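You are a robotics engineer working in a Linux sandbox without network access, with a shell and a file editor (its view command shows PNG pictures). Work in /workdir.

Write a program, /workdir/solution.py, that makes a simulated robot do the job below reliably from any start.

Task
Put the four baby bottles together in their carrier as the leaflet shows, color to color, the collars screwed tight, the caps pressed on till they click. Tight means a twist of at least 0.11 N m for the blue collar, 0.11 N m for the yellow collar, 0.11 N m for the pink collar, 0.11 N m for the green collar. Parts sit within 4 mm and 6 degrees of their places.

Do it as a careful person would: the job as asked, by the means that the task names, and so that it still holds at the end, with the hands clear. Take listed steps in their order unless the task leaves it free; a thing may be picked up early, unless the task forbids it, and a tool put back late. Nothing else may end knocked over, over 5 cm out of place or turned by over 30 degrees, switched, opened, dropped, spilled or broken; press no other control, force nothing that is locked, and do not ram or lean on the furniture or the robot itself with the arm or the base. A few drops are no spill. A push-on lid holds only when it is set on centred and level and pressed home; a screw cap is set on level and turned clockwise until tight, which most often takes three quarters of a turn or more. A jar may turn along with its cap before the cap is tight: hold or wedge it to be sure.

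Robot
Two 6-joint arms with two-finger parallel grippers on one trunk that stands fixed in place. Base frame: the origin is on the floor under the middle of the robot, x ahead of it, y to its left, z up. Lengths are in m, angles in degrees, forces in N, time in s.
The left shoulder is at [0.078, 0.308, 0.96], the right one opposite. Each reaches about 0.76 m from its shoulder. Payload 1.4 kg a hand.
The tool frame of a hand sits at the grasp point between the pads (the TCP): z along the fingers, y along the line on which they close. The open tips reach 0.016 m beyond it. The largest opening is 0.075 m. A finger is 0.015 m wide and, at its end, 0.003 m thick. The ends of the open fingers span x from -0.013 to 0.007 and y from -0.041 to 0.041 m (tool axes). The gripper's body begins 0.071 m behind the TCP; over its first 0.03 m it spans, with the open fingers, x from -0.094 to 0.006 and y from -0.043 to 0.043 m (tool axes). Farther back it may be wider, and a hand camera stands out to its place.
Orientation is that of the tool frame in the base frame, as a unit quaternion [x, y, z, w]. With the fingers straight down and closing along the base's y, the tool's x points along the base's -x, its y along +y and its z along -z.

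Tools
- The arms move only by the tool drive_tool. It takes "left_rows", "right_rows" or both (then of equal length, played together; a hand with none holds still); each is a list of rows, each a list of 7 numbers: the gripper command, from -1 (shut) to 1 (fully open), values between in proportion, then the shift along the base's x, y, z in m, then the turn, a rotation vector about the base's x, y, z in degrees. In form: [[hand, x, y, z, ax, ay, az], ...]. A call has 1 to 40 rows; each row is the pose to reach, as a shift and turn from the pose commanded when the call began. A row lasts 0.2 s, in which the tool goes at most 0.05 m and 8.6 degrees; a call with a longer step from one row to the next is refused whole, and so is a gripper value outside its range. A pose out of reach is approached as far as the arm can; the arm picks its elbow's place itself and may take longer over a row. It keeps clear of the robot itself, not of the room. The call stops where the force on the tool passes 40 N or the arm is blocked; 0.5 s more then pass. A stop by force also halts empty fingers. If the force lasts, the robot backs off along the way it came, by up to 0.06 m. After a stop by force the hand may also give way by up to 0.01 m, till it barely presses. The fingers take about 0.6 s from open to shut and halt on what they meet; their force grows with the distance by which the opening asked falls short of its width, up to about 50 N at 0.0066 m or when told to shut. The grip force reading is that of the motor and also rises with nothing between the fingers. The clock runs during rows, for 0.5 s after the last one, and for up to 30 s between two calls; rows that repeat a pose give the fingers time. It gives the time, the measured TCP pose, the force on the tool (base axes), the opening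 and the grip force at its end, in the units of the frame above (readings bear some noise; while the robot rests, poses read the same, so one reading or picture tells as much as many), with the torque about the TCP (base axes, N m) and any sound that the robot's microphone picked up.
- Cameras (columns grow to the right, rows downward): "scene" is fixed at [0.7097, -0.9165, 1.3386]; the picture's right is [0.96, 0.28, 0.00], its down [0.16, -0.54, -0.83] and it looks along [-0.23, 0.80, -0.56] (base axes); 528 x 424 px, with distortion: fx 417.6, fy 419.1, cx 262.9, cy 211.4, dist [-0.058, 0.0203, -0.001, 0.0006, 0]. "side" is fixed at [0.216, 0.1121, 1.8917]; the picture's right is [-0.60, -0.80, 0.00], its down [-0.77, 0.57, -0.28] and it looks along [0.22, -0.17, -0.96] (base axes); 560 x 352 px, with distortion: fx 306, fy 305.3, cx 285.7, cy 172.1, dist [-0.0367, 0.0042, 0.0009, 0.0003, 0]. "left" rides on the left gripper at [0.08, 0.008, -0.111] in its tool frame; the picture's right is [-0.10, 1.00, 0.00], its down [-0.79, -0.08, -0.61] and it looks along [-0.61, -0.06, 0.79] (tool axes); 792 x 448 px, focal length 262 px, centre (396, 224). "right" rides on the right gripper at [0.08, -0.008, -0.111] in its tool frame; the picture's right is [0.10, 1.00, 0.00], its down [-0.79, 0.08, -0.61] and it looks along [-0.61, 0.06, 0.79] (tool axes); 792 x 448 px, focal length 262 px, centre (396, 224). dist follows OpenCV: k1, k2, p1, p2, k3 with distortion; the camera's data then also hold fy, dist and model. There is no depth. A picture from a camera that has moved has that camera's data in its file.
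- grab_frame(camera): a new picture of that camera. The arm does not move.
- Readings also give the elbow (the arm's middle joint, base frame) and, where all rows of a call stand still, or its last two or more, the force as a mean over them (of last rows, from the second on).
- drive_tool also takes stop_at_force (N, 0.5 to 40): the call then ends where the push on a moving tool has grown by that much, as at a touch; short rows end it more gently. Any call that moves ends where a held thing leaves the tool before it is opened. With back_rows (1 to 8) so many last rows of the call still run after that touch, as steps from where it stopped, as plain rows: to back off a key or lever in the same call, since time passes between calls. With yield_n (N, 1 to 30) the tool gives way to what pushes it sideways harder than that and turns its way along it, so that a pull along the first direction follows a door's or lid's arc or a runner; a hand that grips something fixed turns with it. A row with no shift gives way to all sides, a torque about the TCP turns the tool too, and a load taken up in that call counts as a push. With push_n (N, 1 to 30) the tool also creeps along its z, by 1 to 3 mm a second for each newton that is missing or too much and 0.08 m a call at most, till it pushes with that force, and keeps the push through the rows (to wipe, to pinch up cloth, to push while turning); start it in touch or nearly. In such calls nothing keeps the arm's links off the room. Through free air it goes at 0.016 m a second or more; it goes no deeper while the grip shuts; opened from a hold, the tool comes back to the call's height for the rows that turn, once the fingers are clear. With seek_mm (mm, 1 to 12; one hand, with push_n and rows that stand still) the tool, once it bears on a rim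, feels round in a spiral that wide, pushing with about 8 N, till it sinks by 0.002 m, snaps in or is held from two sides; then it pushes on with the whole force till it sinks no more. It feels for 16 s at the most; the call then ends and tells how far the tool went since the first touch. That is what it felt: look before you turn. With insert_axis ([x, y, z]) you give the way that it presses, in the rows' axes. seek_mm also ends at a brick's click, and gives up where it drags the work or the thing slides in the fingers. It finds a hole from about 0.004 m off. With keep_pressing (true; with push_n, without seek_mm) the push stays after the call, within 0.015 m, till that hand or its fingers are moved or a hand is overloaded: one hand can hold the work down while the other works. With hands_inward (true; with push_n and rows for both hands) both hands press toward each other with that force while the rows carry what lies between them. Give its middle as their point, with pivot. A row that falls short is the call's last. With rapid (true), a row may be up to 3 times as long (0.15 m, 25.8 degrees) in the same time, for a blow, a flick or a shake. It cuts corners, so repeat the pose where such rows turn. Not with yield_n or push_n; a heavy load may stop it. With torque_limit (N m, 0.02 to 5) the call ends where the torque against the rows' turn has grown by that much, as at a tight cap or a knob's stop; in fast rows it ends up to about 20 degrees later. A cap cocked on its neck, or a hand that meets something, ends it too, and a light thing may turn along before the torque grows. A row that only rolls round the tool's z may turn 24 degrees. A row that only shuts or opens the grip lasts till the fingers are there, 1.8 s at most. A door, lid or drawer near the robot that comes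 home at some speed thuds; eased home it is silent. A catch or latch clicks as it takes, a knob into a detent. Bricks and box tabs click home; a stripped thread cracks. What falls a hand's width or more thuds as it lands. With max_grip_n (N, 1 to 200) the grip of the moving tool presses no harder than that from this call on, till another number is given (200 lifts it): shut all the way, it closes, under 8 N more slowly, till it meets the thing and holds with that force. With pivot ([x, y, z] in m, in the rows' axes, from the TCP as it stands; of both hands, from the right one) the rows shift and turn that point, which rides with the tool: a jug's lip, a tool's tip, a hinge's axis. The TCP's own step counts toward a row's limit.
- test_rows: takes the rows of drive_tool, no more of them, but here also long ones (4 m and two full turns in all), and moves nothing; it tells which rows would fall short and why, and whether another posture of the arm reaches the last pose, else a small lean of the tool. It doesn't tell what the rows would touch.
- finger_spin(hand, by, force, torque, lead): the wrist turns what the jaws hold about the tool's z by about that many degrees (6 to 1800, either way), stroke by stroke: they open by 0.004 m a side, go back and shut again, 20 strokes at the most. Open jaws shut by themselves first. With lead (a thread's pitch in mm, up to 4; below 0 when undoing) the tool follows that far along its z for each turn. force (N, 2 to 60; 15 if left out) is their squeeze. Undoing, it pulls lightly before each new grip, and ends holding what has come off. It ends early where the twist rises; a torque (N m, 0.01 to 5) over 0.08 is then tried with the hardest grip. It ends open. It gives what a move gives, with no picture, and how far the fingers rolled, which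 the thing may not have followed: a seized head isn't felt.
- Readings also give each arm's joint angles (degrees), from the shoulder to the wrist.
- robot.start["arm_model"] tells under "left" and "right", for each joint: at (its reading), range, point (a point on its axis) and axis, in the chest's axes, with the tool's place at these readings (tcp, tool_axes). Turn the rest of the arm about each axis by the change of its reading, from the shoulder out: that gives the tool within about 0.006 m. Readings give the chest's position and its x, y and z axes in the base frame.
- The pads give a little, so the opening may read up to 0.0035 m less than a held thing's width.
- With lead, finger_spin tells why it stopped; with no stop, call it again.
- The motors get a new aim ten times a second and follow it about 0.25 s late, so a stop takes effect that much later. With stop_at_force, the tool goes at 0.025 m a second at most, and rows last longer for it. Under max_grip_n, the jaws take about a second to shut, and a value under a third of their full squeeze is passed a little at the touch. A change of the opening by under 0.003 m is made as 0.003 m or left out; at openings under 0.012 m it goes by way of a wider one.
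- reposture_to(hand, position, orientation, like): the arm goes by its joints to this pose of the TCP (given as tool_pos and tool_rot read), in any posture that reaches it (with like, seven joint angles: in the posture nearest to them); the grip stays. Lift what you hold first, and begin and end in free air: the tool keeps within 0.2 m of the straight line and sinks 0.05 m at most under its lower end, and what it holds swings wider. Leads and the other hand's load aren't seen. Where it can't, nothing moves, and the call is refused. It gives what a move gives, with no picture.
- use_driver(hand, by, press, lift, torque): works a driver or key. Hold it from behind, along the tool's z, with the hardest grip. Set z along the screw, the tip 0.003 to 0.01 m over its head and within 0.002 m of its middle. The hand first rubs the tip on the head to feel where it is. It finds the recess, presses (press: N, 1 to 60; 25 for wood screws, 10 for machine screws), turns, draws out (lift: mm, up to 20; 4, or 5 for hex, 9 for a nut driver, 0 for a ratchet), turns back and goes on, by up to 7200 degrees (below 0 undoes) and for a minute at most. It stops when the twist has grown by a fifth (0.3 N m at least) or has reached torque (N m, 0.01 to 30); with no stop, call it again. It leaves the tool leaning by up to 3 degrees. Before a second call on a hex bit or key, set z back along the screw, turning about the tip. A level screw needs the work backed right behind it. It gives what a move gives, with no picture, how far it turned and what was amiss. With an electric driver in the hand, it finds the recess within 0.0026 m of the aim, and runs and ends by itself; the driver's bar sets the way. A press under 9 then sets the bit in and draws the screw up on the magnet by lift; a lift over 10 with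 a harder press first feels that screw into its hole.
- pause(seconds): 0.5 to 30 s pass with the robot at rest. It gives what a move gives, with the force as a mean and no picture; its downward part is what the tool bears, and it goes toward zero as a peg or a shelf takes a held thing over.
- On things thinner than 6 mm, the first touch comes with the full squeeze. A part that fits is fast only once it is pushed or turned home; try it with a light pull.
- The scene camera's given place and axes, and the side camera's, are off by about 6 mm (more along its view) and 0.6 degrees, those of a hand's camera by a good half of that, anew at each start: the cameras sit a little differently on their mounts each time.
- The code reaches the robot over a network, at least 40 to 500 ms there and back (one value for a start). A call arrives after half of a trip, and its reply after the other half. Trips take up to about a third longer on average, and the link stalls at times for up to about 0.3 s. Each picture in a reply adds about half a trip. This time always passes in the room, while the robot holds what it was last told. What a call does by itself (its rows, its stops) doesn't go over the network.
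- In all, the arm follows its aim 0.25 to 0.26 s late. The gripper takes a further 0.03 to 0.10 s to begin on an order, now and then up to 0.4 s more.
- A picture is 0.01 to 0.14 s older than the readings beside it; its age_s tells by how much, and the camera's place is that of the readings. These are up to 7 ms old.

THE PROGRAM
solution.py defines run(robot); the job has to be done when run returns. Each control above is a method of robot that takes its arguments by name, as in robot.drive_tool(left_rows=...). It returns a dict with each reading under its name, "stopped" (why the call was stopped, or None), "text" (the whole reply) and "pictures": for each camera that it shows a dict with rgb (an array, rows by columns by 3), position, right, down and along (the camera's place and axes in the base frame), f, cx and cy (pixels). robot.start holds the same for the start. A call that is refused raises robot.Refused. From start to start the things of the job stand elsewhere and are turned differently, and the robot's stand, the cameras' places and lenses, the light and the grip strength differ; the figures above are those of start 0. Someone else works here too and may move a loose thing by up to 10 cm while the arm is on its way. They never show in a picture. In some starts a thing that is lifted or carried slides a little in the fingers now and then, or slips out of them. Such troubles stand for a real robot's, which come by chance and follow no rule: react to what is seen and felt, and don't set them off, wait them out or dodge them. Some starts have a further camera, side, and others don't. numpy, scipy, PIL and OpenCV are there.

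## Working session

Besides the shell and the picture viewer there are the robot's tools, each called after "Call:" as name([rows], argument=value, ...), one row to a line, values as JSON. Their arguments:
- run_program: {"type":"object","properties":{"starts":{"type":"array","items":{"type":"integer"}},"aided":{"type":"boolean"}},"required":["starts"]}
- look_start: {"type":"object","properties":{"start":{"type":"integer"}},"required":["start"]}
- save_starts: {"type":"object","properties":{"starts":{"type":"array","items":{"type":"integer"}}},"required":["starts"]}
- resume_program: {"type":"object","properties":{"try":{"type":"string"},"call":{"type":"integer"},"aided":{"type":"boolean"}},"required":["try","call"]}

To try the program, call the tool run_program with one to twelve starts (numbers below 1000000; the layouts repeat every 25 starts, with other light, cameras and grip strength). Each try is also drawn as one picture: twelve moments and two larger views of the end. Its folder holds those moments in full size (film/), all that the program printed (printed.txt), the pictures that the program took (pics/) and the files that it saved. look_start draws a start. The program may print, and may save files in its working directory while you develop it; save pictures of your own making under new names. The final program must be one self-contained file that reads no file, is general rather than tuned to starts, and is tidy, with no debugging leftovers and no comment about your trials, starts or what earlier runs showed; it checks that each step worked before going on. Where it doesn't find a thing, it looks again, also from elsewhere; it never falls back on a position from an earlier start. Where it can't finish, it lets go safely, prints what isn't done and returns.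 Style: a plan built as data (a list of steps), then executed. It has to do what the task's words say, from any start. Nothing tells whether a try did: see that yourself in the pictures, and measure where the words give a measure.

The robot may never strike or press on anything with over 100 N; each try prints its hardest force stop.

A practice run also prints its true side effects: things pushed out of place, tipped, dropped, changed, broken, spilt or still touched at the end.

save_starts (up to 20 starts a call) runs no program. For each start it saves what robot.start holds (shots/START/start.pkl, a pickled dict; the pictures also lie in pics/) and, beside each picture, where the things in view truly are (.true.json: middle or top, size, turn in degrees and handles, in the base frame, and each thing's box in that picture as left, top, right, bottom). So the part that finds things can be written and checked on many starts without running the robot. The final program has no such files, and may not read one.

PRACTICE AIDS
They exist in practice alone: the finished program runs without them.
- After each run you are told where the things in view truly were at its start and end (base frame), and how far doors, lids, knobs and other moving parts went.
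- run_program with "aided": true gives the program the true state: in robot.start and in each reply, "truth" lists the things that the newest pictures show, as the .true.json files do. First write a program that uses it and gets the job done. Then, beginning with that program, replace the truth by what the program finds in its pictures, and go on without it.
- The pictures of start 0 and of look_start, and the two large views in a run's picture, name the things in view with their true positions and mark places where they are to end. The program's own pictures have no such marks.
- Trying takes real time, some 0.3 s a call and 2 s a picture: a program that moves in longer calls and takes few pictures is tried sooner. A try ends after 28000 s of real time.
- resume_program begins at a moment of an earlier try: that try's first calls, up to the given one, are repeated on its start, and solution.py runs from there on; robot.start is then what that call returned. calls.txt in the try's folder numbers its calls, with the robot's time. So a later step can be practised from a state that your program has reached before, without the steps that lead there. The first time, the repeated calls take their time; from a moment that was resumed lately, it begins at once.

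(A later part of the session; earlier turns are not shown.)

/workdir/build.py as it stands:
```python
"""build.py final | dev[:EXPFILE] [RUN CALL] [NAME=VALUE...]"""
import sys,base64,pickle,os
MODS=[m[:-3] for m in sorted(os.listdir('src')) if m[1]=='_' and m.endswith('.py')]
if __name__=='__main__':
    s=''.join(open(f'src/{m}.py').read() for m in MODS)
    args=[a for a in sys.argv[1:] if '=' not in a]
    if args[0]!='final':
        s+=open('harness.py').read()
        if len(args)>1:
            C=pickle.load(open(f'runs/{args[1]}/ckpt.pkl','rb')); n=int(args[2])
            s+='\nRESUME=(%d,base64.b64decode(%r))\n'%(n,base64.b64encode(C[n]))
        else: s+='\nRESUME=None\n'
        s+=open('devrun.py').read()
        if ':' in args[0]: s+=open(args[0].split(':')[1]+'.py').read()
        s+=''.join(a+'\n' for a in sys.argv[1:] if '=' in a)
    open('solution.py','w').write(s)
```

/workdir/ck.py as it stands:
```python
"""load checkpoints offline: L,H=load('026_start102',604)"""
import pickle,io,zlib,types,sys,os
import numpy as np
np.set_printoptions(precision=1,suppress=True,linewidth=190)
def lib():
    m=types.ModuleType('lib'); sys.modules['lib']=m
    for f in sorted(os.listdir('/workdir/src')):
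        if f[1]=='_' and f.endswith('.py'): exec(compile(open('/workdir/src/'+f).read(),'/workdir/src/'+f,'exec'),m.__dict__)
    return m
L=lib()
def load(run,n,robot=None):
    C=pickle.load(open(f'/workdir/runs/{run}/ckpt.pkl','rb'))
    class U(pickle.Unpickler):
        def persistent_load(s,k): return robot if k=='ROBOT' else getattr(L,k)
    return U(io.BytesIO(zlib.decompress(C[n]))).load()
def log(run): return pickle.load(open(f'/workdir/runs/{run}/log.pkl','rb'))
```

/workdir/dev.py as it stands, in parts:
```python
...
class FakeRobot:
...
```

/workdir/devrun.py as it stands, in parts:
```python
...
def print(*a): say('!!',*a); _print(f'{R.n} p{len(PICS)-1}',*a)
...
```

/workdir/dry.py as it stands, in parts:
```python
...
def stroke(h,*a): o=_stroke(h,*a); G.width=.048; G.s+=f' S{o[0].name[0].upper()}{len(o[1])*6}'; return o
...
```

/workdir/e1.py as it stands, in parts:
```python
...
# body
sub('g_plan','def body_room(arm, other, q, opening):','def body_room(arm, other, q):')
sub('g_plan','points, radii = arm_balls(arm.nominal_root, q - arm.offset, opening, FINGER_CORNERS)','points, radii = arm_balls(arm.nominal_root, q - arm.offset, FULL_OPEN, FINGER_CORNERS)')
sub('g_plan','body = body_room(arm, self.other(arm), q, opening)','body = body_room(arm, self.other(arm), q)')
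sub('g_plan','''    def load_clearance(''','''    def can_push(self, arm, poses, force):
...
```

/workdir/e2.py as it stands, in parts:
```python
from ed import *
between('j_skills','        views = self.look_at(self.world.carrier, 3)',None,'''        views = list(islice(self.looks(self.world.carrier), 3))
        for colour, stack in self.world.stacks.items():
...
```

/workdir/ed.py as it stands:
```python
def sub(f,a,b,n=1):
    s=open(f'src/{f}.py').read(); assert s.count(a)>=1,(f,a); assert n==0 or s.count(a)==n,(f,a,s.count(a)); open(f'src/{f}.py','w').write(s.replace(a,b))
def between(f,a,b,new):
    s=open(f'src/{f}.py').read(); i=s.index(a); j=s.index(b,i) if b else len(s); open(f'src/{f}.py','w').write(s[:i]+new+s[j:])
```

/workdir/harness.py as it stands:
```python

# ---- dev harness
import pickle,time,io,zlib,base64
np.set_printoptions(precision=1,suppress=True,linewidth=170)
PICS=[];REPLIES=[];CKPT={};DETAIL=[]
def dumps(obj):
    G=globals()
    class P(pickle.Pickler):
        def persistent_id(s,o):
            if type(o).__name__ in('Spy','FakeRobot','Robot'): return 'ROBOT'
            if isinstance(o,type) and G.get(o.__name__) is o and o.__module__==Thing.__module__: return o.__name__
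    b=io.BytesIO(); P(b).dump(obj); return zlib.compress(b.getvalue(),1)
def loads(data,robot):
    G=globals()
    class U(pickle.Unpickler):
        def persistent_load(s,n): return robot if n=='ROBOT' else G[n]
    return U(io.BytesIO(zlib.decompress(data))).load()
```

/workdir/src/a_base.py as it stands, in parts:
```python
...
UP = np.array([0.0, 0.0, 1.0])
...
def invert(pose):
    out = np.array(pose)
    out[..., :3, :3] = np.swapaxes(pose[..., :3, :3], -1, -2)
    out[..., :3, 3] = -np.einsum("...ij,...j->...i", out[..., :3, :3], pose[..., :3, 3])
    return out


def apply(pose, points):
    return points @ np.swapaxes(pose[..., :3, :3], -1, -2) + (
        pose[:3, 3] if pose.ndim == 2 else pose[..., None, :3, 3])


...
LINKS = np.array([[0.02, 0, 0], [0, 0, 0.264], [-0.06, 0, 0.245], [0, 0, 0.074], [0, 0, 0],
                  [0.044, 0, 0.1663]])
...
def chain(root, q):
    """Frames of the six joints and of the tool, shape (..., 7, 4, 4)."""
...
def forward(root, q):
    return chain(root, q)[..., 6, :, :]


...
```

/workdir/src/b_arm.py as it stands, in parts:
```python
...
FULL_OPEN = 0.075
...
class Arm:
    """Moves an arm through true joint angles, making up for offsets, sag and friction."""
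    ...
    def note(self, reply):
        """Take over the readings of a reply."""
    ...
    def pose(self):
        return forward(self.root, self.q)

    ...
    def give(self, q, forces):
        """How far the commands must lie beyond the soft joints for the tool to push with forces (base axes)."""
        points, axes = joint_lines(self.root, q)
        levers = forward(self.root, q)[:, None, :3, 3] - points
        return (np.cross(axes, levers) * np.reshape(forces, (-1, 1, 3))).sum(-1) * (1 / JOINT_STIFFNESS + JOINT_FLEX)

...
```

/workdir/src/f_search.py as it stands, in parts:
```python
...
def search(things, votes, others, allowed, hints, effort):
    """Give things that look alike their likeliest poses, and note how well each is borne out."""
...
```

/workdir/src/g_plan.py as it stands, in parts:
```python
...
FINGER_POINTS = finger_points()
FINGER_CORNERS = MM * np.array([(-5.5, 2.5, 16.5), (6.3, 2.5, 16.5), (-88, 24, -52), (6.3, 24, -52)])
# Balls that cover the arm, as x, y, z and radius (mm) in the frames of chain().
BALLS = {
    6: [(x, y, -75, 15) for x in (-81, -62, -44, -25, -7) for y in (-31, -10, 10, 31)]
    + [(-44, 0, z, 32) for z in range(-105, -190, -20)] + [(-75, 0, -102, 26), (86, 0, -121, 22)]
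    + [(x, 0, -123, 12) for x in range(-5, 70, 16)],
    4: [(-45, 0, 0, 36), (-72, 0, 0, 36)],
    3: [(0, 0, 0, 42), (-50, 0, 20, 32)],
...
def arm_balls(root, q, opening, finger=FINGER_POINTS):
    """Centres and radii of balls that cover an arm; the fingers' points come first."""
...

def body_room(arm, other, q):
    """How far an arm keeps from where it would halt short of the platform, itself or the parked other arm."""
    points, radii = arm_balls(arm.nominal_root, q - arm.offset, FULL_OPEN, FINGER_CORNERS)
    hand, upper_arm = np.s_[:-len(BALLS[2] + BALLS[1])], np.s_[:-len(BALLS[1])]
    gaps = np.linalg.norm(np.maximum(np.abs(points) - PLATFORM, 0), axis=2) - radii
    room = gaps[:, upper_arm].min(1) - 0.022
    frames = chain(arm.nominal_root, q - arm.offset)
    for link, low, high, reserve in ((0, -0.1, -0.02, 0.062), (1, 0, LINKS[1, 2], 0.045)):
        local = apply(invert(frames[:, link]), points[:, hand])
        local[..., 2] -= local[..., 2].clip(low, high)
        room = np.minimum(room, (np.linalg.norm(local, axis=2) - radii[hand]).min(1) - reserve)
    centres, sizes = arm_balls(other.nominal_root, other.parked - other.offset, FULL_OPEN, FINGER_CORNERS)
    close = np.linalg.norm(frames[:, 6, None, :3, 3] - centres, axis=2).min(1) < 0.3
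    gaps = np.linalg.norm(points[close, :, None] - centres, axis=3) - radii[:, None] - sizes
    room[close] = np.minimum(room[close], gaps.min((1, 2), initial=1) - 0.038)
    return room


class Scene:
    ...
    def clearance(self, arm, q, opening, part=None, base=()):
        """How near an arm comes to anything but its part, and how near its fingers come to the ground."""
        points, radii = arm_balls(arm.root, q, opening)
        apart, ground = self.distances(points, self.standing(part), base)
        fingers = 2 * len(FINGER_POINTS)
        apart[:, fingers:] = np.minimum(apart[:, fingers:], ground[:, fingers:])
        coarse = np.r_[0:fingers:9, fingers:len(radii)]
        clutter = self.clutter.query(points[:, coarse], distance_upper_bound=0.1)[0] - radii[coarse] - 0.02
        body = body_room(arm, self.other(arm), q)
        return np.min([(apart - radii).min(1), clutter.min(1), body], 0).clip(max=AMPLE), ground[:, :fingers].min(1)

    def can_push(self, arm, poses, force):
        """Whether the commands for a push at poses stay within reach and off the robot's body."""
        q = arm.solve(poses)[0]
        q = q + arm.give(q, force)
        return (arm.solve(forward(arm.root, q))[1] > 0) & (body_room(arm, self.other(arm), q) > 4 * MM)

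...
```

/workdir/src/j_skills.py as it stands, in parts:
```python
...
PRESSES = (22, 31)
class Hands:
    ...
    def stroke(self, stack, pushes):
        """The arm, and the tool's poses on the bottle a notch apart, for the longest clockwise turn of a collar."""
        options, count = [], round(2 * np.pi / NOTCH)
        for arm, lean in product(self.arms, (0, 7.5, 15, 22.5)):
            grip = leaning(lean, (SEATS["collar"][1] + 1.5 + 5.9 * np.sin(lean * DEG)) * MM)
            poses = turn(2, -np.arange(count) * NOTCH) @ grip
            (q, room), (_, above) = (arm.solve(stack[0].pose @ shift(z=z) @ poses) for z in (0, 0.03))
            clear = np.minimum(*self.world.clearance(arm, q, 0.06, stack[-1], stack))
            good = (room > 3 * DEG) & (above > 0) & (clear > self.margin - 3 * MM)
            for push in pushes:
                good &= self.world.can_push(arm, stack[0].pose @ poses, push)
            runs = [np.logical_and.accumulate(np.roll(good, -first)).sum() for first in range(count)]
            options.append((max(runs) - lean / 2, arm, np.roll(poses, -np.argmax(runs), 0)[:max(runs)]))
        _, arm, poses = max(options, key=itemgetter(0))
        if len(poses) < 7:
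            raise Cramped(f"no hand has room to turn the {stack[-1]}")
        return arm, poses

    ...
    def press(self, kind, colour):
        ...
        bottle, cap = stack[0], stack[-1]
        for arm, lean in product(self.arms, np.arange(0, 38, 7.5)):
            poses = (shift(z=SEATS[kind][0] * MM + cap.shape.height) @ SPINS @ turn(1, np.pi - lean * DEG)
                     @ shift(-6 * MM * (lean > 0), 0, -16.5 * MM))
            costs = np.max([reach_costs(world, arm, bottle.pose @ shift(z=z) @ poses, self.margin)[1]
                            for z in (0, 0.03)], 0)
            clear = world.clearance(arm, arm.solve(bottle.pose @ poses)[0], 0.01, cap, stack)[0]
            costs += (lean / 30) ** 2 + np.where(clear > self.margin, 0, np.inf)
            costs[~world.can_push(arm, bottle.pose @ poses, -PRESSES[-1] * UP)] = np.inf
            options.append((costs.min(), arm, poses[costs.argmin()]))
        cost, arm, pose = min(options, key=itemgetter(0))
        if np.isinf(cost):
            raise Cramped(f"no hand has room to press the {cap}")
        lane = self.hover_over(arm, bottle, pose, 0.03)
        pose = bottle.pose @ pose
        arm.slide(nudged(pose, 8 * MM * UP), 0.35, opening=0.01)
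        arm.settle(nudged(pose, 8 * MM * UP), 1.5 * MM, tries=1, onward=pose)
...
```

```bash
cd /workdir; cat > t41.py <<'E'
from ck import *
import re
from dev import FakeRobot
out,qr=pickle.load(open('runs/027_start100/probe.pkl','rb')); r=FakeRobot(100); a=L.Arm(r,'left')
D={}
for op,n,q,t in out:
    x=re.search(r"\(row (\d+): ([^;]*); short by ([\d.]+) m",t); k=int(x[1])-1 if x else len(q)
    T=L.forward(a.nominal_root,q)
    D.setdefault(n,{})[op]=(k,len(q),x[2][-22:] if x else '',float(x[3]) if x else 0,T[min(k,len(q)-1)],q[min(k,len(q)-1)])
print(out[0][3])
for n in range(1,41):
    d=D[n]; T=d[0.04][4]; pts,rad=L.arm_balls(a.nominal_root,d[.04][5],.04,L.FINGER_CORNERS); g=np.linalg.norm(np.maximum(np.abs(pts)-L.PLATFORM,0),axis=1)-rad; g[-4:]=1
    print(n,[(d[o][0],d[o][3]) for o in d],d[.04][1:3],T[:3,3]*1e3,f'gap{g.min()*1e3:.0f} k{g.argmin()}',T[0,:3])
E
OMP_NUM_THREADS=1 python t41.py
```

```text
left hand would fall short: row 12, 13, 14, 15, 16, 17, 18, 19, 20, 21, 22, 23, 24, 25, 26, 27, 28, 29, 30, 31, 32, 33 (row 12: the arm would meet the robot's body; short by 0.004 m and 0.0 degrees; no clear posture reaches the last pose from here)
1 [(11, 0.004), (10, 0.005), (8, 0.003)] (33, " meet the robot's body") [260.    58.28 772.15] gap7 k8 [ 0.89  0.46 -0.04]
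2 [(33, 0), (33, 0), (33, 0)] (33, '') [150.   441.05 882.21] gap0 k0 [-0.04 -1.    0.06]
3 [(29, 0.004), (25, 0.005), (21, 0.003)] (33, " meet the robot's body") [185.   -45.19 857.18] gap8 k4 [0.03 1.   0.01]
4 [(29, 0.007), (27, 0.006), (26, 0.007)] (33, " meet the robot's body") [175.   119.53 854.56] gap7 k5 [-0.92  0.39  0.1 ]
5 [(27, 0.006), (23, 0.005), (20, 0.006)] (33, " meet the robot's body") [195.   351.16 810.33] gap3 k7 [-0.33  0.94 -0.1 ]
6 [(9, 0.008), (8, 0.004), (6, 0.007)] (33, " meet the robot's body") [270.   -11.38 780.92] gap5 k8 [0.59 0.74 0.32]
7 [(15, 0.004), (15, 0.007), (11, 0.003)] (33, " meet the robot's body") [235.   145.77 789.54] gap4 k8 [0.39 0.92 0.01]
8 [(28, 0.008), (25, 0.007), (22, 0.006)] (33, " meet the robot's body") [185.   207.79 817.46] gap2 k5 [-0.39  0.72 -0.58]
9 [(33, 0), (33, 0), (33, 0)] (33, '') [150.   540.02 834.99] gap59 k7 [-0.84 -0.44 -0.31]
10 [(28, 0.004), (25, 0.007), (22, 0.007)] (33, " meet the robot's body") [185.   322.42 834.66] gap6 k5 [-0.53  0.84 -0.1 ]
11 [(33, 0), (33, 0), (33, 0)] (33, '') [150.   114.55 897.56] gap7 k0 [-0.88 -0.45  0.15]
12 [(33, 0), (33, 0), (33, 0)] (33, '') [150.   481.84 832.4 ] gap4 k4 [-0.95  0.27 -0.17]
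13 [(23, 0.003), (22, 0.007), (18, 0.004)] (33, " meet the robot's body") [200.   -45.18 772.08] gap-4 k34 [-0.36  0.93 -0.02]
14 [(33, 0), (33, 0), (33, 0)] (33, '') [150.   490.18 814.76] gap19 k4 [-0.56  0.83 -0.03]
15 [(28, 0.004), (25, 0.004), (23, 0.007)] (33, " meet the robot's body") [185.   363.8  842.86] gap5 k1 [-0.65 -0.71 -0.27]
16 [(33, 0), (33, 0), (33, 0)] (33, '') [150.   541.99 818.02] gap64 k7 [-0.81 -0.56  0.14]
17 [(6, 0.003), (6, 0.003), (6, 0.003)] (33, " meet the robot's body") [280.   -25.27 775.6 ] gap-4 k34 [-0.67  0.62  0.41]
18 [(23, 0.006), (22, 0.005), (19, 0.003)] (33, " meet the robot's body") [200.   280.62 780.22] gap-1 k34 [-0.7  -0.71  0.09]
19 [(23, 0.005), (22, 0.004), (20, 0.004)] (33, " meet the robot's body") [200.   110.45 777.73] gap7 k24 [-0.81  0.57  0.14]
20 [(33, 0), (29, 0.003), (24, 0.007)] (33, " meet the robot's body") [165.   461.3  810.15] gap0 k4 [-0.78  0.56 -0.3 ]
21 [(28, 0.005), (25, 0.007), (22, 0.007)] (33, " meet the robot's body") [185.   271.49 811.07] gap2 k4 [ 0.05  0.84 -0.53]
22 [(33, 0), (33, 0), (33, 0)] (33, '') [150.   541.7  890.34] gap70 k16 [-0.88  0.44 -0.18]
23 [(14, 0.006), (14, 0.007), (15, 0.008)] (33, " meet the robot's body") [240.   -25.99 791.72] gap0 k6 [ 0.91  0.36 -0.2 ]
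24 [(28, 0.006), (24, 0.005), (21, 0.005)] (33, " meet the robot's body") [190.   205.42 838.38] gap13 k1 [-0.45 -0.89  0.03]
25 [(33, 0), (33, 0), (33, 0)] (33, '') [150.   122.82 897.17] gap14 k5 [-0.99  0.11  0.05]
26 [(26, 0.007), (23, 0.007), (20, 0.004)] (33, " meet the robot's body") [195.   205.85 845.1 ] gap19 k4 [ 0.72  0.69 -0.07]
27 [(24, 0.006), (19, 0.004), (15, 0.004)] (33, " meet the robot's body") [215.    17.17 831.4 ] gap19 k20 [0.56 0.82 0.11]
28 [(33, 0), (33, 0), (33, 0)] (33, '') [150.   -28.34 882.95] gap0 k4 [-0.45  0.88  0.12]
29 [(29, 0.005), (25, 0.004), (22, 0.004)] (33, " meet the robot's body") [185.    64.53 862.41] gap7 k5 [-0.53  0.85 -0.03]
30 [(0, 0.238), (0, 0.238), (0, 0.238)] (33, '(1 is at the shoulder)') [310.   -34.23 875.06] gap75 k2 [0.99 0.05 0.12]
31 [(26, 0.005), (22, 0.007), (18, 0.006)] (33, " meet the robot's body") [200.   113.71 832.56] gap9 k7 [-0.27  0.93  0.23]
32 [(22, 0.007), (21, 0.008), (19, 0.003)] (33, " meet the robot's body") [205.   148.72 819.64] gap0 k2 [ 0.91  0.34 -0.22]
33 [(29, 0.008), (28, 0.005), (28, 0.007)] (33, " meet the robot's body") [170.   261.81 799.29] gap3 k1 [-0.96 -0.06 -0.28]
34 [(20, 0.006), (19, 0.006), (16, 0.008)] (27, " meet the robot's body") [215.   299.06 770.04] gap2 k24 [-0.16  0.97  0.19]
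35 [(0, 0.181), (0, 0.181), (0, 0.181)] (33, '(1 is at the shoulder)') [310.    69.64 879.69] gap91 k6 [0.97 0.23 0.01]
36 [(33, 0), (33, 0), (33, 0)] (33, '') [150.   451.52 888.8 ] gap11 k5 [-0.77  0.64 -0.06]
37 [(30, 0.006), (27, 0.005), (22, 0.004)] (33, " meet the robot's body") [175.   457.77 782.2 ] gap-7 k23 [ 0.75 -0.59 -0.31]
38 [(28, 0.006), (25, 0.007), (22, 0.006)] (33, " meet the robot's body") [185.   306.44 846.22] gap2 k4 [ 0.02  0.82 -0.57]
39 [(33, 0), (33, 0), (33, 0)] (33, '') [150.   514.59 775.23] gap-4 k34 [-0.78 -0.57  0.25]
40 [(33, 0), (33, 0), (33, 0)] (33, '') [150.   477.83 899.61] gap27 k1 [ 0.57 -0.8  -0.18]
```

```bash
cd /workdir; cat > t42.py <<'E'
from ck import *
import re
from dev import FakeRobot
MM=.001
r=FakeRobot(100); a=L.Arm(r,'left')
out=pickle.load(open('runs/027_start100/probe.pkl','rb'))[0]+[(.045,0,q,t) for m,q,t in pickle.load(open('runs/025_start100/probe.pkl','rb'))[0] if m<2]
B=[];OK=[]
for op,n,q,t in out:
    x=re.search(r"\(row (\d+): ([^;]*); short by ([\d.]+) m",t); k=int(x[1])-1 if x else len(q)
    if k==0: continue
    OK+=[(op,z) for z in q[max(0,k-3):k]]
    if x and 'body' in x[2]:
        s=np.linalg.norm(np.diff(L.forward(a.root,q[k-1:k+1])[:,:3,3],axis=0)); f=np.clip(1-float(x[3])/s,-1,1); B.append((op,q[k-1]+f*(q[k]-q[k-1])))
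pickle.dump((B,OK),open('tmp/self2.pkl','wb'))
C=L.FINGER_CORNERS
hull=np.array([A+(Bb-A)*t for A,Bb in((C[0],C[2]),(C[1],C[3]),(C[2],C[3])) for t in np.linspace(0,1,12)])
def gap(op,q,F):
    pts,rad=L.arm_balls(a.nominal_root,q,op,F); g=np.linalg.norm(np.maximum(np.abs(pts)-L.PLATFORM,0),axis=1)-rad; n=2*len(F); k=g[:n].argmin()
    return g[:n].min()*1e3,g[n:-4].min()*1e3,g[n:-4].argmin(),F[k%len(F)]*1e3,pts[k]*1e3
rows=[]
for op,q in B:
    p=gap(op,q,L.FINGER_POINTS); h=gap(op,q,hull)
    rows.append((min(h[0],h[1]),op,p,h,q))
rows.sort(key=lambda r:r[0]); rows=[r for r in rows if r[0]<35]
print(len(B),len(rows))
for m,op,p,h,q in rows[::5]: print(f'op{op*1e3:.0f} pts{p[0]:.0f} hull{h[0]:.0f} at{h[3]} w{h[4]} balls{p[1]:.0f} k{p[2]}')
E
OMP_NUM_THREADS=1 python t42.py
```

```text
389 347
op45 pts75 hull77 at[  6.3  24.  -52. ] w[232.13 111.38 809.19] balls-11 k26
op45 pts90 hull94 at[  6.3  24.  -52. ] w[248.79 394.41 826.77] balls-8 k26
op45 pts19 hull22 at[  6.3  24.  -52. ] w[176.88 414.58 868.88] balls-6 k26
op0 pts12 hull13 at[-88.  24. -52.] w[168.09  28.48 847.39] balls-3 k0
op0 pts84 hull87 at[  6.3  24.  -52. ] w[242.47 -34.24 815.56] balls-1 k26
op40 pts9 hull10 at[  6.3  24.  -52. ] w[164.78 299.78 832.14] balls-1 k26
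op0 pts1 hull0 at[-50.5   14.23 -20.86] w[153.85  -7.41 859.8 ] balls13 k16
op40 pts0 hull0 at[-5.5  2.5 16.5] w[154.79 436.84 804.21] balls21 k16
op40 pts4 hull0 at[-35.5   10.32  -8.41] w[154.22 103.49 862.44] balls47 k2
op40 pts0 hull0 at[-50.5   14.23 -20.86] w[151.84 -25.08 857.04] balls31 k0
op75 pts0 hull0 at[-35.5   10.32  -8.41] w[152.02 443.83 809.06] balls12 k11
op45 pts0 hull0 at[-5.5  2.5 16.5] w[151.73 101.86 861.38] balls72 k19
op40 pts3 hull1 at[-20.5    6.41   4.05] w[155.54  24.06 862.83] balls40 k3
op40 pts1 hull1 at[-88.  24. -52.] w[155.85  28.06 864.68] balls11 k0
op45 pts120 hull125 at[  6.3  24.  -52. ] w[279.88 265.54 817.28] balls1 k26
op45 pts38 hull43 at[  6.3  24.  -52. ] w[198.08 341.62 846.6 ] balls1 k26
op75 pts2 hull2 at[-88.  24. -52.] w[150.98 -15.52 866.9 ] balls9 k0
op40 pts6 hull2 at[ 6.3  10.32 -8.41] w[157.19 249.12 866.06] balls49 k0
op0 pts25 hull27 at[  6.3  24.  -52. ] w[181.98 300.02 816.51] balls3 k16
op45 pts116 hull120 at[  6.3  24.  -52. ] w[274.71 126.57 844.89] balls3 k26
op0 pts4 hull4 at[ 6.3  2.5 16.5] w[158.89 375.6  774.37] balls17 k16
op40 pts4 hull4 at[  6.3  24.  -52. ] w[156.53 187.82 868.94] balls19 k16
op45 pts59 hull64 at[  6.3  24.  -52. ] w[218.59 240.06 861.63] balls4 k26
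op0 pts6 hull5 at[  6.3   16.18 -27.09] w[159.74 317.7  863.13] balls30 k16
op45 pts67 hull70 at[  6.3  24.  -52. ] w[223.2  290.49 882.54] balls5 k26
op40 pts5 hull6 at[  6.3  24.  -52. ] w[160.81  28.38 861.54] balls12 k16
op40 pts7 hull6 at[  6.3   18.14 -33.32] w[161.02 337.96 864.79] balls30 k16
op0 pts7 hull6 at[  6.3   12.27 -14.64] w[160.04 111.67 868.66] balls51 k16
op40 pts12 hull16 at[-88.  24. -52.] w[170.94 -37.86 850.88] balls6 k0
op45 pts7 hull7 at[-5.5  2.5 16.5] w[161.02 255.06 868.03] balls79 k16
op40 pts7 hull7 at[  6.3  24.  -52. ] w[161.89  76.71 861.84] balls15 k26
op0 pts17 hull19 at[  6.3  24.  -52. ] w[173.75  73.64 813.45] balls7 k16
op75 pts8 hull8 at[  6.3   22.05 -45.77] w[162.52 346.71 863.24] balls33 k16
op40 pts8 hull8 at[-88.  24. -52.] w[162.81 402.82 859.61] balls12 k3
op40 pts8 hull8 at[ 6.3  2.5 16.5] w[163.01 285.71 789.14] balls32 k19
op0 pts8 hull8 at[-5.5  2.5 16.5] w[163.34 300.43 809.46] balls32 k16
op40 pts9 hull9 at[ 6.3  10.32 -8.41] w[163.6   83.21 863.93] balls54 k18
op40 pts14 hull17 at[-88.  24. -52.] w[171.79  28.15 832.71] balls9 k0
op40 pts9 hull9 at[-5.5  2.5 16.5] w[163.97 303.35 818.91] balls44 k16
op40 pts9 hull9 at[ 6.3  2.5 16.5] w[164.2   -4.83 846.6 ] balls65 k19
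op0 pts9 hull9 at[-5.5  2.5 16.5] w[164.36 298.85 835.46] balls57 k16
op40 pts13 hull15 at[-88.  24. -52.] w[170.04  83.68 842.4 ] balls10 k0
op75 pts10 hull10 at[ 6.3  2.5 16.5] w[164.93 431.62 812.12] balls44 k16
op45 pts13 hull12 at[  6.3   20.09 -39.55] w[164.53 226.02 872.92] balls10 k26
op75 pts10 hull10 at[ 6.3  2.5 16.5] w[165.27 192.76 822.65] balls62 k16
op40 pts11 hull11 at[ 6.3  2.5 16.5] w[165.53 425.64 800.63] balls41 k19
op40 pts10 hull11 at[  6.3  24.  -52. ] w[166.35  59.92 804.39] balls11 k26
op45 pts10 hull11 at[ 6.3  2.5 16.5] w[146.51 322.26 876.12] balls81 k8
op40 pts11 hull11 at[ 6.3  2.5 16.5] w[129.38 373.24 876.49] balls88 k18
op40 pts14 hull16 at[-88.  24. -52.] w[170.84 132.98 824.27] balls12 k0
op45 pts14 hull12 at[  6.3   12.27 -14.64] w[164.42  63.18 872.57] balls54 k16
op75 pts11 hull13 at[  6.3  24.  -52. ] w[167.61 294.36 809.34] balls25 k16
op45 pts13 hull13 at[ 6.3  2.5 16.5] w[168.31 151.99 858.78] balls75 k16
op45 pts14 hull14 at[ 6.3  2.5 16.5] w[169.02 384.38 827.59] balls57 k19
op45 pts17 hull15 at[-58.    16.18 -27.09] w[168.74 386.9  871.43] balls39 k3
op45 pts16 hull16 at[ 6.3  2.5 16.5] w[170.79 151.84 815.28] balls47 k16
op45 pts16 hull16 at[  6.3  24.  -52. ] w[171.16 179.67 865.83] balls28 k16
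op45 pts17 hull17 at[ 6.3  2.5 16.5] w[171.83 261.25 839.66] balls62 k19
op45 pts18 hull18 at[ 6.3  2.5 16.5] w[172.63 335.93 808.51] balls39 k19
op45 pts21 hull18 at[-73.    20.09 -39.55] w[172.89 347.18 869.58] balls38 k3
op45 pts19 hull19 at[ 6.3  2.5 16.5] w[123.82 151.58 884.49] balls96 k19
op45 pts20 hull20 at[ 6.3   4.45 10.27] w[174.92 238.58 861.74] balls68 k16
op45 pts20 hull20 at[ 6.3  2.5 16.5] w[175.38 250.37 838.53] balls62 k16
op45 pts48 hull51 at[  6.3  24.  -52. ] w[205.76 255.08 857.83] balls21 k26
op45 pts27 hull30 at[  6.3  24.  -52. ] w[184.67 261.3  807.8 ] balls22 k16
op45 pts23 hull23 at[  6.3  24.  -52. ] w[177.86 287.96 859.72] balls33 k19
op45 pts27 hull30 at[-88.  24. -52.] w[184.54  30.35 841.19] balls23 k0
op45 pts24 hull24 at[-88.  24. -52.] w[179.45 160.09 827.51] balls30 k0
op45 pts26 hull26 at[-88.  24. -52.] w[181.49 -15.63 854.21] balls26 k0
op40 pts30 hull30 at[ 6.3   4.45 10.27] w[184.68 204.39 866.43] balls81 k16
```

```bash
cd /workdir; cat > t43.py <<'E'
from ck import *
from dev import FakeRobot
from scipy.optimize import least_squares
r=FakeRobot(100); a=L.Arm(r,'left'); B,OK=pickle.load(open('tmp/self2.pkl','rb'))
def other(op,q):
    pts,rad=L.arm_balls(a.nominal_root,q,op,L.FINGER_CORNERS); hand=np.s_[:-len(L.BALLS[2]+L.BALLS[1])]; F=L.chain(a.nominal_root,q); room=1
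    for link,low,high,res in((0,-.1,-.02,.062),(1,0,L.LINKS[1,2],.045)):
        loc=L.apply(L.invert(F[link]),pts[hand]); loc[:,2]-=loc[:,2].clip(low,high); room=min(room,(np.linalg.norm(loc,axis=1)-rad[hand]).min()-res)
    return room
B=[b for b in B if other(*b)>.003]; print(len(B))
op=np.array([b[0] for b in B])*1e3; T=L.forward(a.nominal_root,np.array([b[1] for b in B])); T[:,:3,3]*=1e3
def box(p,P): d=np.abs(p)-P; return np.linalg.norm(np.maximum(d,0),axis=-1)+np.minimum(d.max(-1),0)
def model(x,T=T,op=op):
    P=x[:3]; S=x[3:].reshape(-1,4); G=[]
    for i,s in enumerate(S):
        for side in(1,-1):
            c=np.c_[s[0]+0*op,side*(s[1]+op/2*(i<NF)),s[2]+0*op]; G.append(box(np.einsum('nij,nj->ni',T[:,:3,:3],c)+T[:,:3,3],P)-s[3])
    return np.array(G)
NF=5
x0=np.r_[155,450,865, 0,3,8,16, -8,6,-10,20, -30,8,-30,22, -70,12,-50,20, -10,12,-45,22, -44,15,-80,45, 86,0,-121,20, -44,0,-130,40, 40,0,-120,15.]
f=lambda x:np.r_[model(x).min(0),(x-x0)*np.r_[1,.3,1,[.12]*(len(x)-3)]]
x=least_squares(f,x0,loss='soft_l1',f_scale=1.5).x; print(x[:3]); print(x[3:].reshape(-1,4)); g=model(x); print(np.percentile(g.min(0),[0,2,10,25,50,75,90,98,100]),np.bincount(g.argmin(0)//2))
for i in np.argsort(-np.abs(g.min(0)))[:10]: print(g[:,i].min().round(),g[:,i].argmin()//2,op[i],T[i,:3,3],B[i][1]/L.DEG,round(other(*B[i])*1e3))
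# check real runs
for run,n0 in (('026_start102',604),):
    H=load(run,n0); P,R=log(run); A=H.arms[0]
    for n,name,k,r in R:
        if n in(278,279,280,281,615,616,617,618,638,635):
            A.note(r); t=L.forward(A.nominal_root,A.reading)[None]; t[:,:3,3]*=1e3
            if n in(615,616): t=L.forward(A.nominal_root,A.reading+A.give(A.q[None],[0,0,-20])[0])[None]; t[:,:3,3]*=1e3
            gg=model(x,t,np.array([A.opening*1e3]))[:,0]; print(n,gg.min().round(),gg.argmin()//2,t[0,:3,3],round(other(A.opening,A.reading)*1e3),(t[0]@[86,8,-121,1])[:3])
E
OMP_NUM_THREADS=1 python t43.py
```

```text
309
[155.47 428.04 863.33]
[[   2.96    1.75    8.73   15.51]
 [  16.26   14.55   -9.8     0.81]
 [ -27.95   10.43  -34.8    21.63]
 [ -85.28   14.63  -69.23   21.21]
 [   4.87   44.78  -43.21    0.37]
 [ -48.75   12.14  -90.63   50.83]
 [  74.13    0.   -125.09   31.27]
 [ -44.      0.   -130.     40.  ]
 [  52.76    8.51 -123.64   18.04]]
[-13.11  -9.58  -5.13  -2.3   -0.1    3.55   7.22  12.95  58.4 ] [96 28 29 35 57 23 41]
58.0 0 45.0 [236.64 400.1  909.44] [ 21.08 -33.01 146.41  38.84 -16.73 -25.26] 8
56.0 6 45.0 [258.76 367.89 926.65] [-11.98 -30.93 148.45  37.59 -47.62 -30.83] 9
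52.0 0 45.0 [ 99.13 221.18 941.94] [-69.06 -44.44 139.51  75.74 -11.51 -35.14] 8
33.0 0 45.0 [130.44 159.7  931.91] [-72.01 -65.24 153.65  54.05   5.18  61.91] 12
16.0 3 45.0 [234.45 241.5  773.12] [-31.63  18.22 140.57  34.28   0.02  71.59] 90
14.0 3 45.0 [265.91 294.11 793.61] [-13.72  -6.38 160.14  15.75   0.21  96.39] 53
-13.0 0 0.0 [164.   348.73 775.28] [  3.73  21.03 145.47  44.47   0.73  91.  ] 42
13.0 4 45.0 [239.13 246.37 816.24] [-30.73 -17.77 161.4   15.08  -9.24  25.55] 5
12.0 0 45.0 [205.1  409.85 871.91] [ 46.09 -22.75 147.36  43.71  -3.06 -57.96] 64
12.0 0 45.0 [199.78 128.83 877.32] [-61.15 -10.35 137.9   44.81   0.09  65.7 ] 104
278 11.0 4 [208.7 392.1 777.2] 71 [194.41 396.76 925.1 ]
279 15.0 4 [212.9 393.7 777.1] 74 [198.68 397.33 925.04]
280 14.0 4 [210.5 393.  759.6] 80 [196.58 397.81 907.53]
281 20.0 4 [211.1 393.2 758.7] 81 [197.4  397.88 906.66]
615 -3.0 2 [206.61 -11.21 832.62] 152 [223.94  81.04 947.9 ]
616 -10.0 2 [202.25 -10.16 832.73] 165 [239.59  77.47 946.86]
617 4.0 2 [211.8 -12.3 850.6] 165 [243.1   76.65 965.53]
618 4.0 2 [211.8 -12.4 850.6] 165 [243.1   76.55 965.53]
635 34.0 0 [228.2 -49.4 897.1] 158 [202.11  67.35 985.35]
638 16.0 0 [208.4   1.  892.7] 109 [ 188.34   75.69 1019.66]
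```

```bash
cd /workdir; cat > e3.py <<'E'
from ed import *
sub('g_plan','def body_room(arm, other, q):','def body_room(arm, other, q, opening):')
sub('g_plan','points, radii = arm_balls(arm.nominal_root, q - arm.offset, FULL_OPEN, FINGER_CORNERS)','points, radii = arm_balls(arm.nominal_root, q - arm.offset, opening, FINGER_EDGES)')
sub('g_plan','body = body_room(arm, self.other(arm), q)','body = body_room(arm, self.other(arm), q, opening)')
sub('g_plan','FULL_OPEN, FINGER_CORNERS)','FULL_OPEN, FINGER_EDGES)')
sub('g_plan','FINGER_CORNERS = MM * np.array([(-5.5, 2.5, 16.5), (6.3, 2.5, 16.5), (-88, 24, -52), (6.3, 24, -52)])',
 'FINGER_EDGES = MM * np.r_[np.linspace((-5.5, 2.5, 16.5), (-88, 24, -52), 6), np.linspace((6.3, 2.5, 16.5), (6.3, 24, -52), 3)]')
sub('g_plan','.min(1) - 0.022','.min(1) - 0.018')
sub('g_plan','def can_push(self, arm, poses, force):','def can_push(self, arm, poses, opening, force):')
sub('g_plan','body_room(arm, self.other(arm), q) > 4 * MM','body_room(arm, self.other(arm), q, opening) > 4 * MM')
sub('j_skills','can_push(arm, stack[0].pose @ poses, push)','can_push(arm, stack[0].pose @ poses, 0.05, push)')
sub('j_skills','can_push(arm, bottle.pose @ poses, -PRESSES[-1] * UP)','can_push(arm, bottle.pose @ poses, 0.01, -PRESSES[-1] * UP)')
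E
python e3.py; cat > t44.py <<'E'
from ck import *
H=load('026_start102',604); P,R=log('026_start102'); A,O=H.arms
for n,name,k,r in R:
    if n in(278,279,280,281,612,613,614,615,616,617,618):
        A.note(r); q=A.reading+A.offset
        if 611<n<617: q=q+A.give(A.q[None],[0,0,-20])[0]
        print(n,(L.body_room(A,O,q[None],A.opening)*1e3).round())
w=H.world; st=w.stacks['green']; along=w.carrier.pose[:3,0]
a,p=H.stroke(st,(-20*L.UP,-28*L.UP+6*along*np.sign((w.carrier.middle-st[0].middle)@along))); print(a.name,len(p))
E
OMP_NUM_THREADS=1 python t44.py;  (OMP_NUM_THREADS=1 python dry.py 2 4 > tmp/d0.txt 2>&1 &  OMP_NUM_THREADS=1 python dry.py 3 7 > tmp/d1.txt 2>&1; wait); cat tmp/d0.txt tmp/d1.txt
```

```text
278 [11.]
279 [15.]
280 [13.]
281 [14.]
612 [29.]
613 [29.]
614 [10.]
615 [-7.]
616 [-18.]
617 [-11.]
618 [-11.]
right 21
L0 cpu30 t1153 calls414 looks127:  [ carL0.6 ->0.36,-0.06 t0] botL0.2/30° !!Could not put the yellow bottle: no grasp brings the bottle to its seat.!! botL1.9/68° botL0.1 !!Could not put the yellow bottle: no grasp brings the bottle to its seat.!! [ botL7.3/142° ->0.52,0.01 t90] botR0.9/45° tubL0.7/45° tubL0.6/38° tubL2.4/60° tubL2.9/-67°/w36 nipR0.0 nipR0.0 nipR0.0 nipR0.3/38° colR0.1 SR246 colR0.0 SR240 colR0.3/38° SL240 colR0.1 SL234 capR0.0 capR0.8/45° capR0.0 capR0.1 !!All four bottles are put together.!!
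L2 cpu38 t1213 calls437 looks131:  [ carL0.5 ->0.36,0.03 t0] botL0.0 botL0.0 botL0.0 botL0.0 tubL0.1 tubL1.1/-38° [ tubL4.9/105°/w8 ->0.36,0.34 t82] tubL0.4/38° [ tubL5.6/-113°/w8 ->0.40,0.37 t82] tubL0.9/-30° nipL0.3 nipR0.1 nipR0.0 nipR0.0 colR0.4/38° SL234 colR0.5 SL240 colR0.0 SL240 colR0.1/23° SR216 capR0.4/38° capR0.1/23° capR0.8/-22° capR0.1 !!All four bottles are put together.!!
L1 cpu27 t1189 calls428 looks131:  [ carL0.5 ->0.31,-0.03 t0] botL0.2/23° [ botL2.1/135° ->0.47,0.05 t90] botR0.9/-38° botL2.0/68° botL0.0 tubL0.8/52° tubR0.9/-38° tubR1.1/-30° [ tubL5.2/-113°/w8 ->0.37,0.35 t82] tubR1.0/-38° nipR0.0 nipR0.0 nipR0.5/45° nipR0.8/-38° colR0.0 SR240 colR0.0 SR240 colR0.1 SL240 colR0.1 SL246 capR0.0 capR0.1 capR0.0 capR0.1 !!All four bottles are put together.!!
L5 cpu115 t1204 calls431 looks131:  [ carL0.5 ->0.35,0.13 t0] botL0.0 botL0.0 botL4.4/75° botL0.0 tubL1.4/-52° tubL0.6/45° !!Could not put the pink tube: no grasp brings the tube to its seat.!! !!Could not put the green tube: no grasp brings the tube to its seat.!! !!Could not put the pink tube: no grasp brings the tube to its seat.!! !!Could not put the green tube: no grasp brings the tube to its seat.!! [ tubL7.5/-90°/w8 ->0.49,0.08 t82] tubL0.7/45° !!Could not put the green tube: no grasp brings the tube to its seat.!! !!Could not put the green tube: no grasp brings the tube to its seat.!! [ tubL5.5/-113°/w8 ->0.49,0.08 t82] tubL0.7/45° nipL0.1 nipL0.0 nipR0.1/23° nipR0.1/23° colR0.7/45° SL246 colL0.8/-22° SL240 colR0.2/23° SL240 colR0.1 SL240 capL0.5/45° capR0.3/38° capR0.9/-30° capR0.2 !!All four bottles are put together.!!
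```

```bash
cd /workdir
python build.py dev MAX_SURVEYS=6
```

```text
(no output)
```

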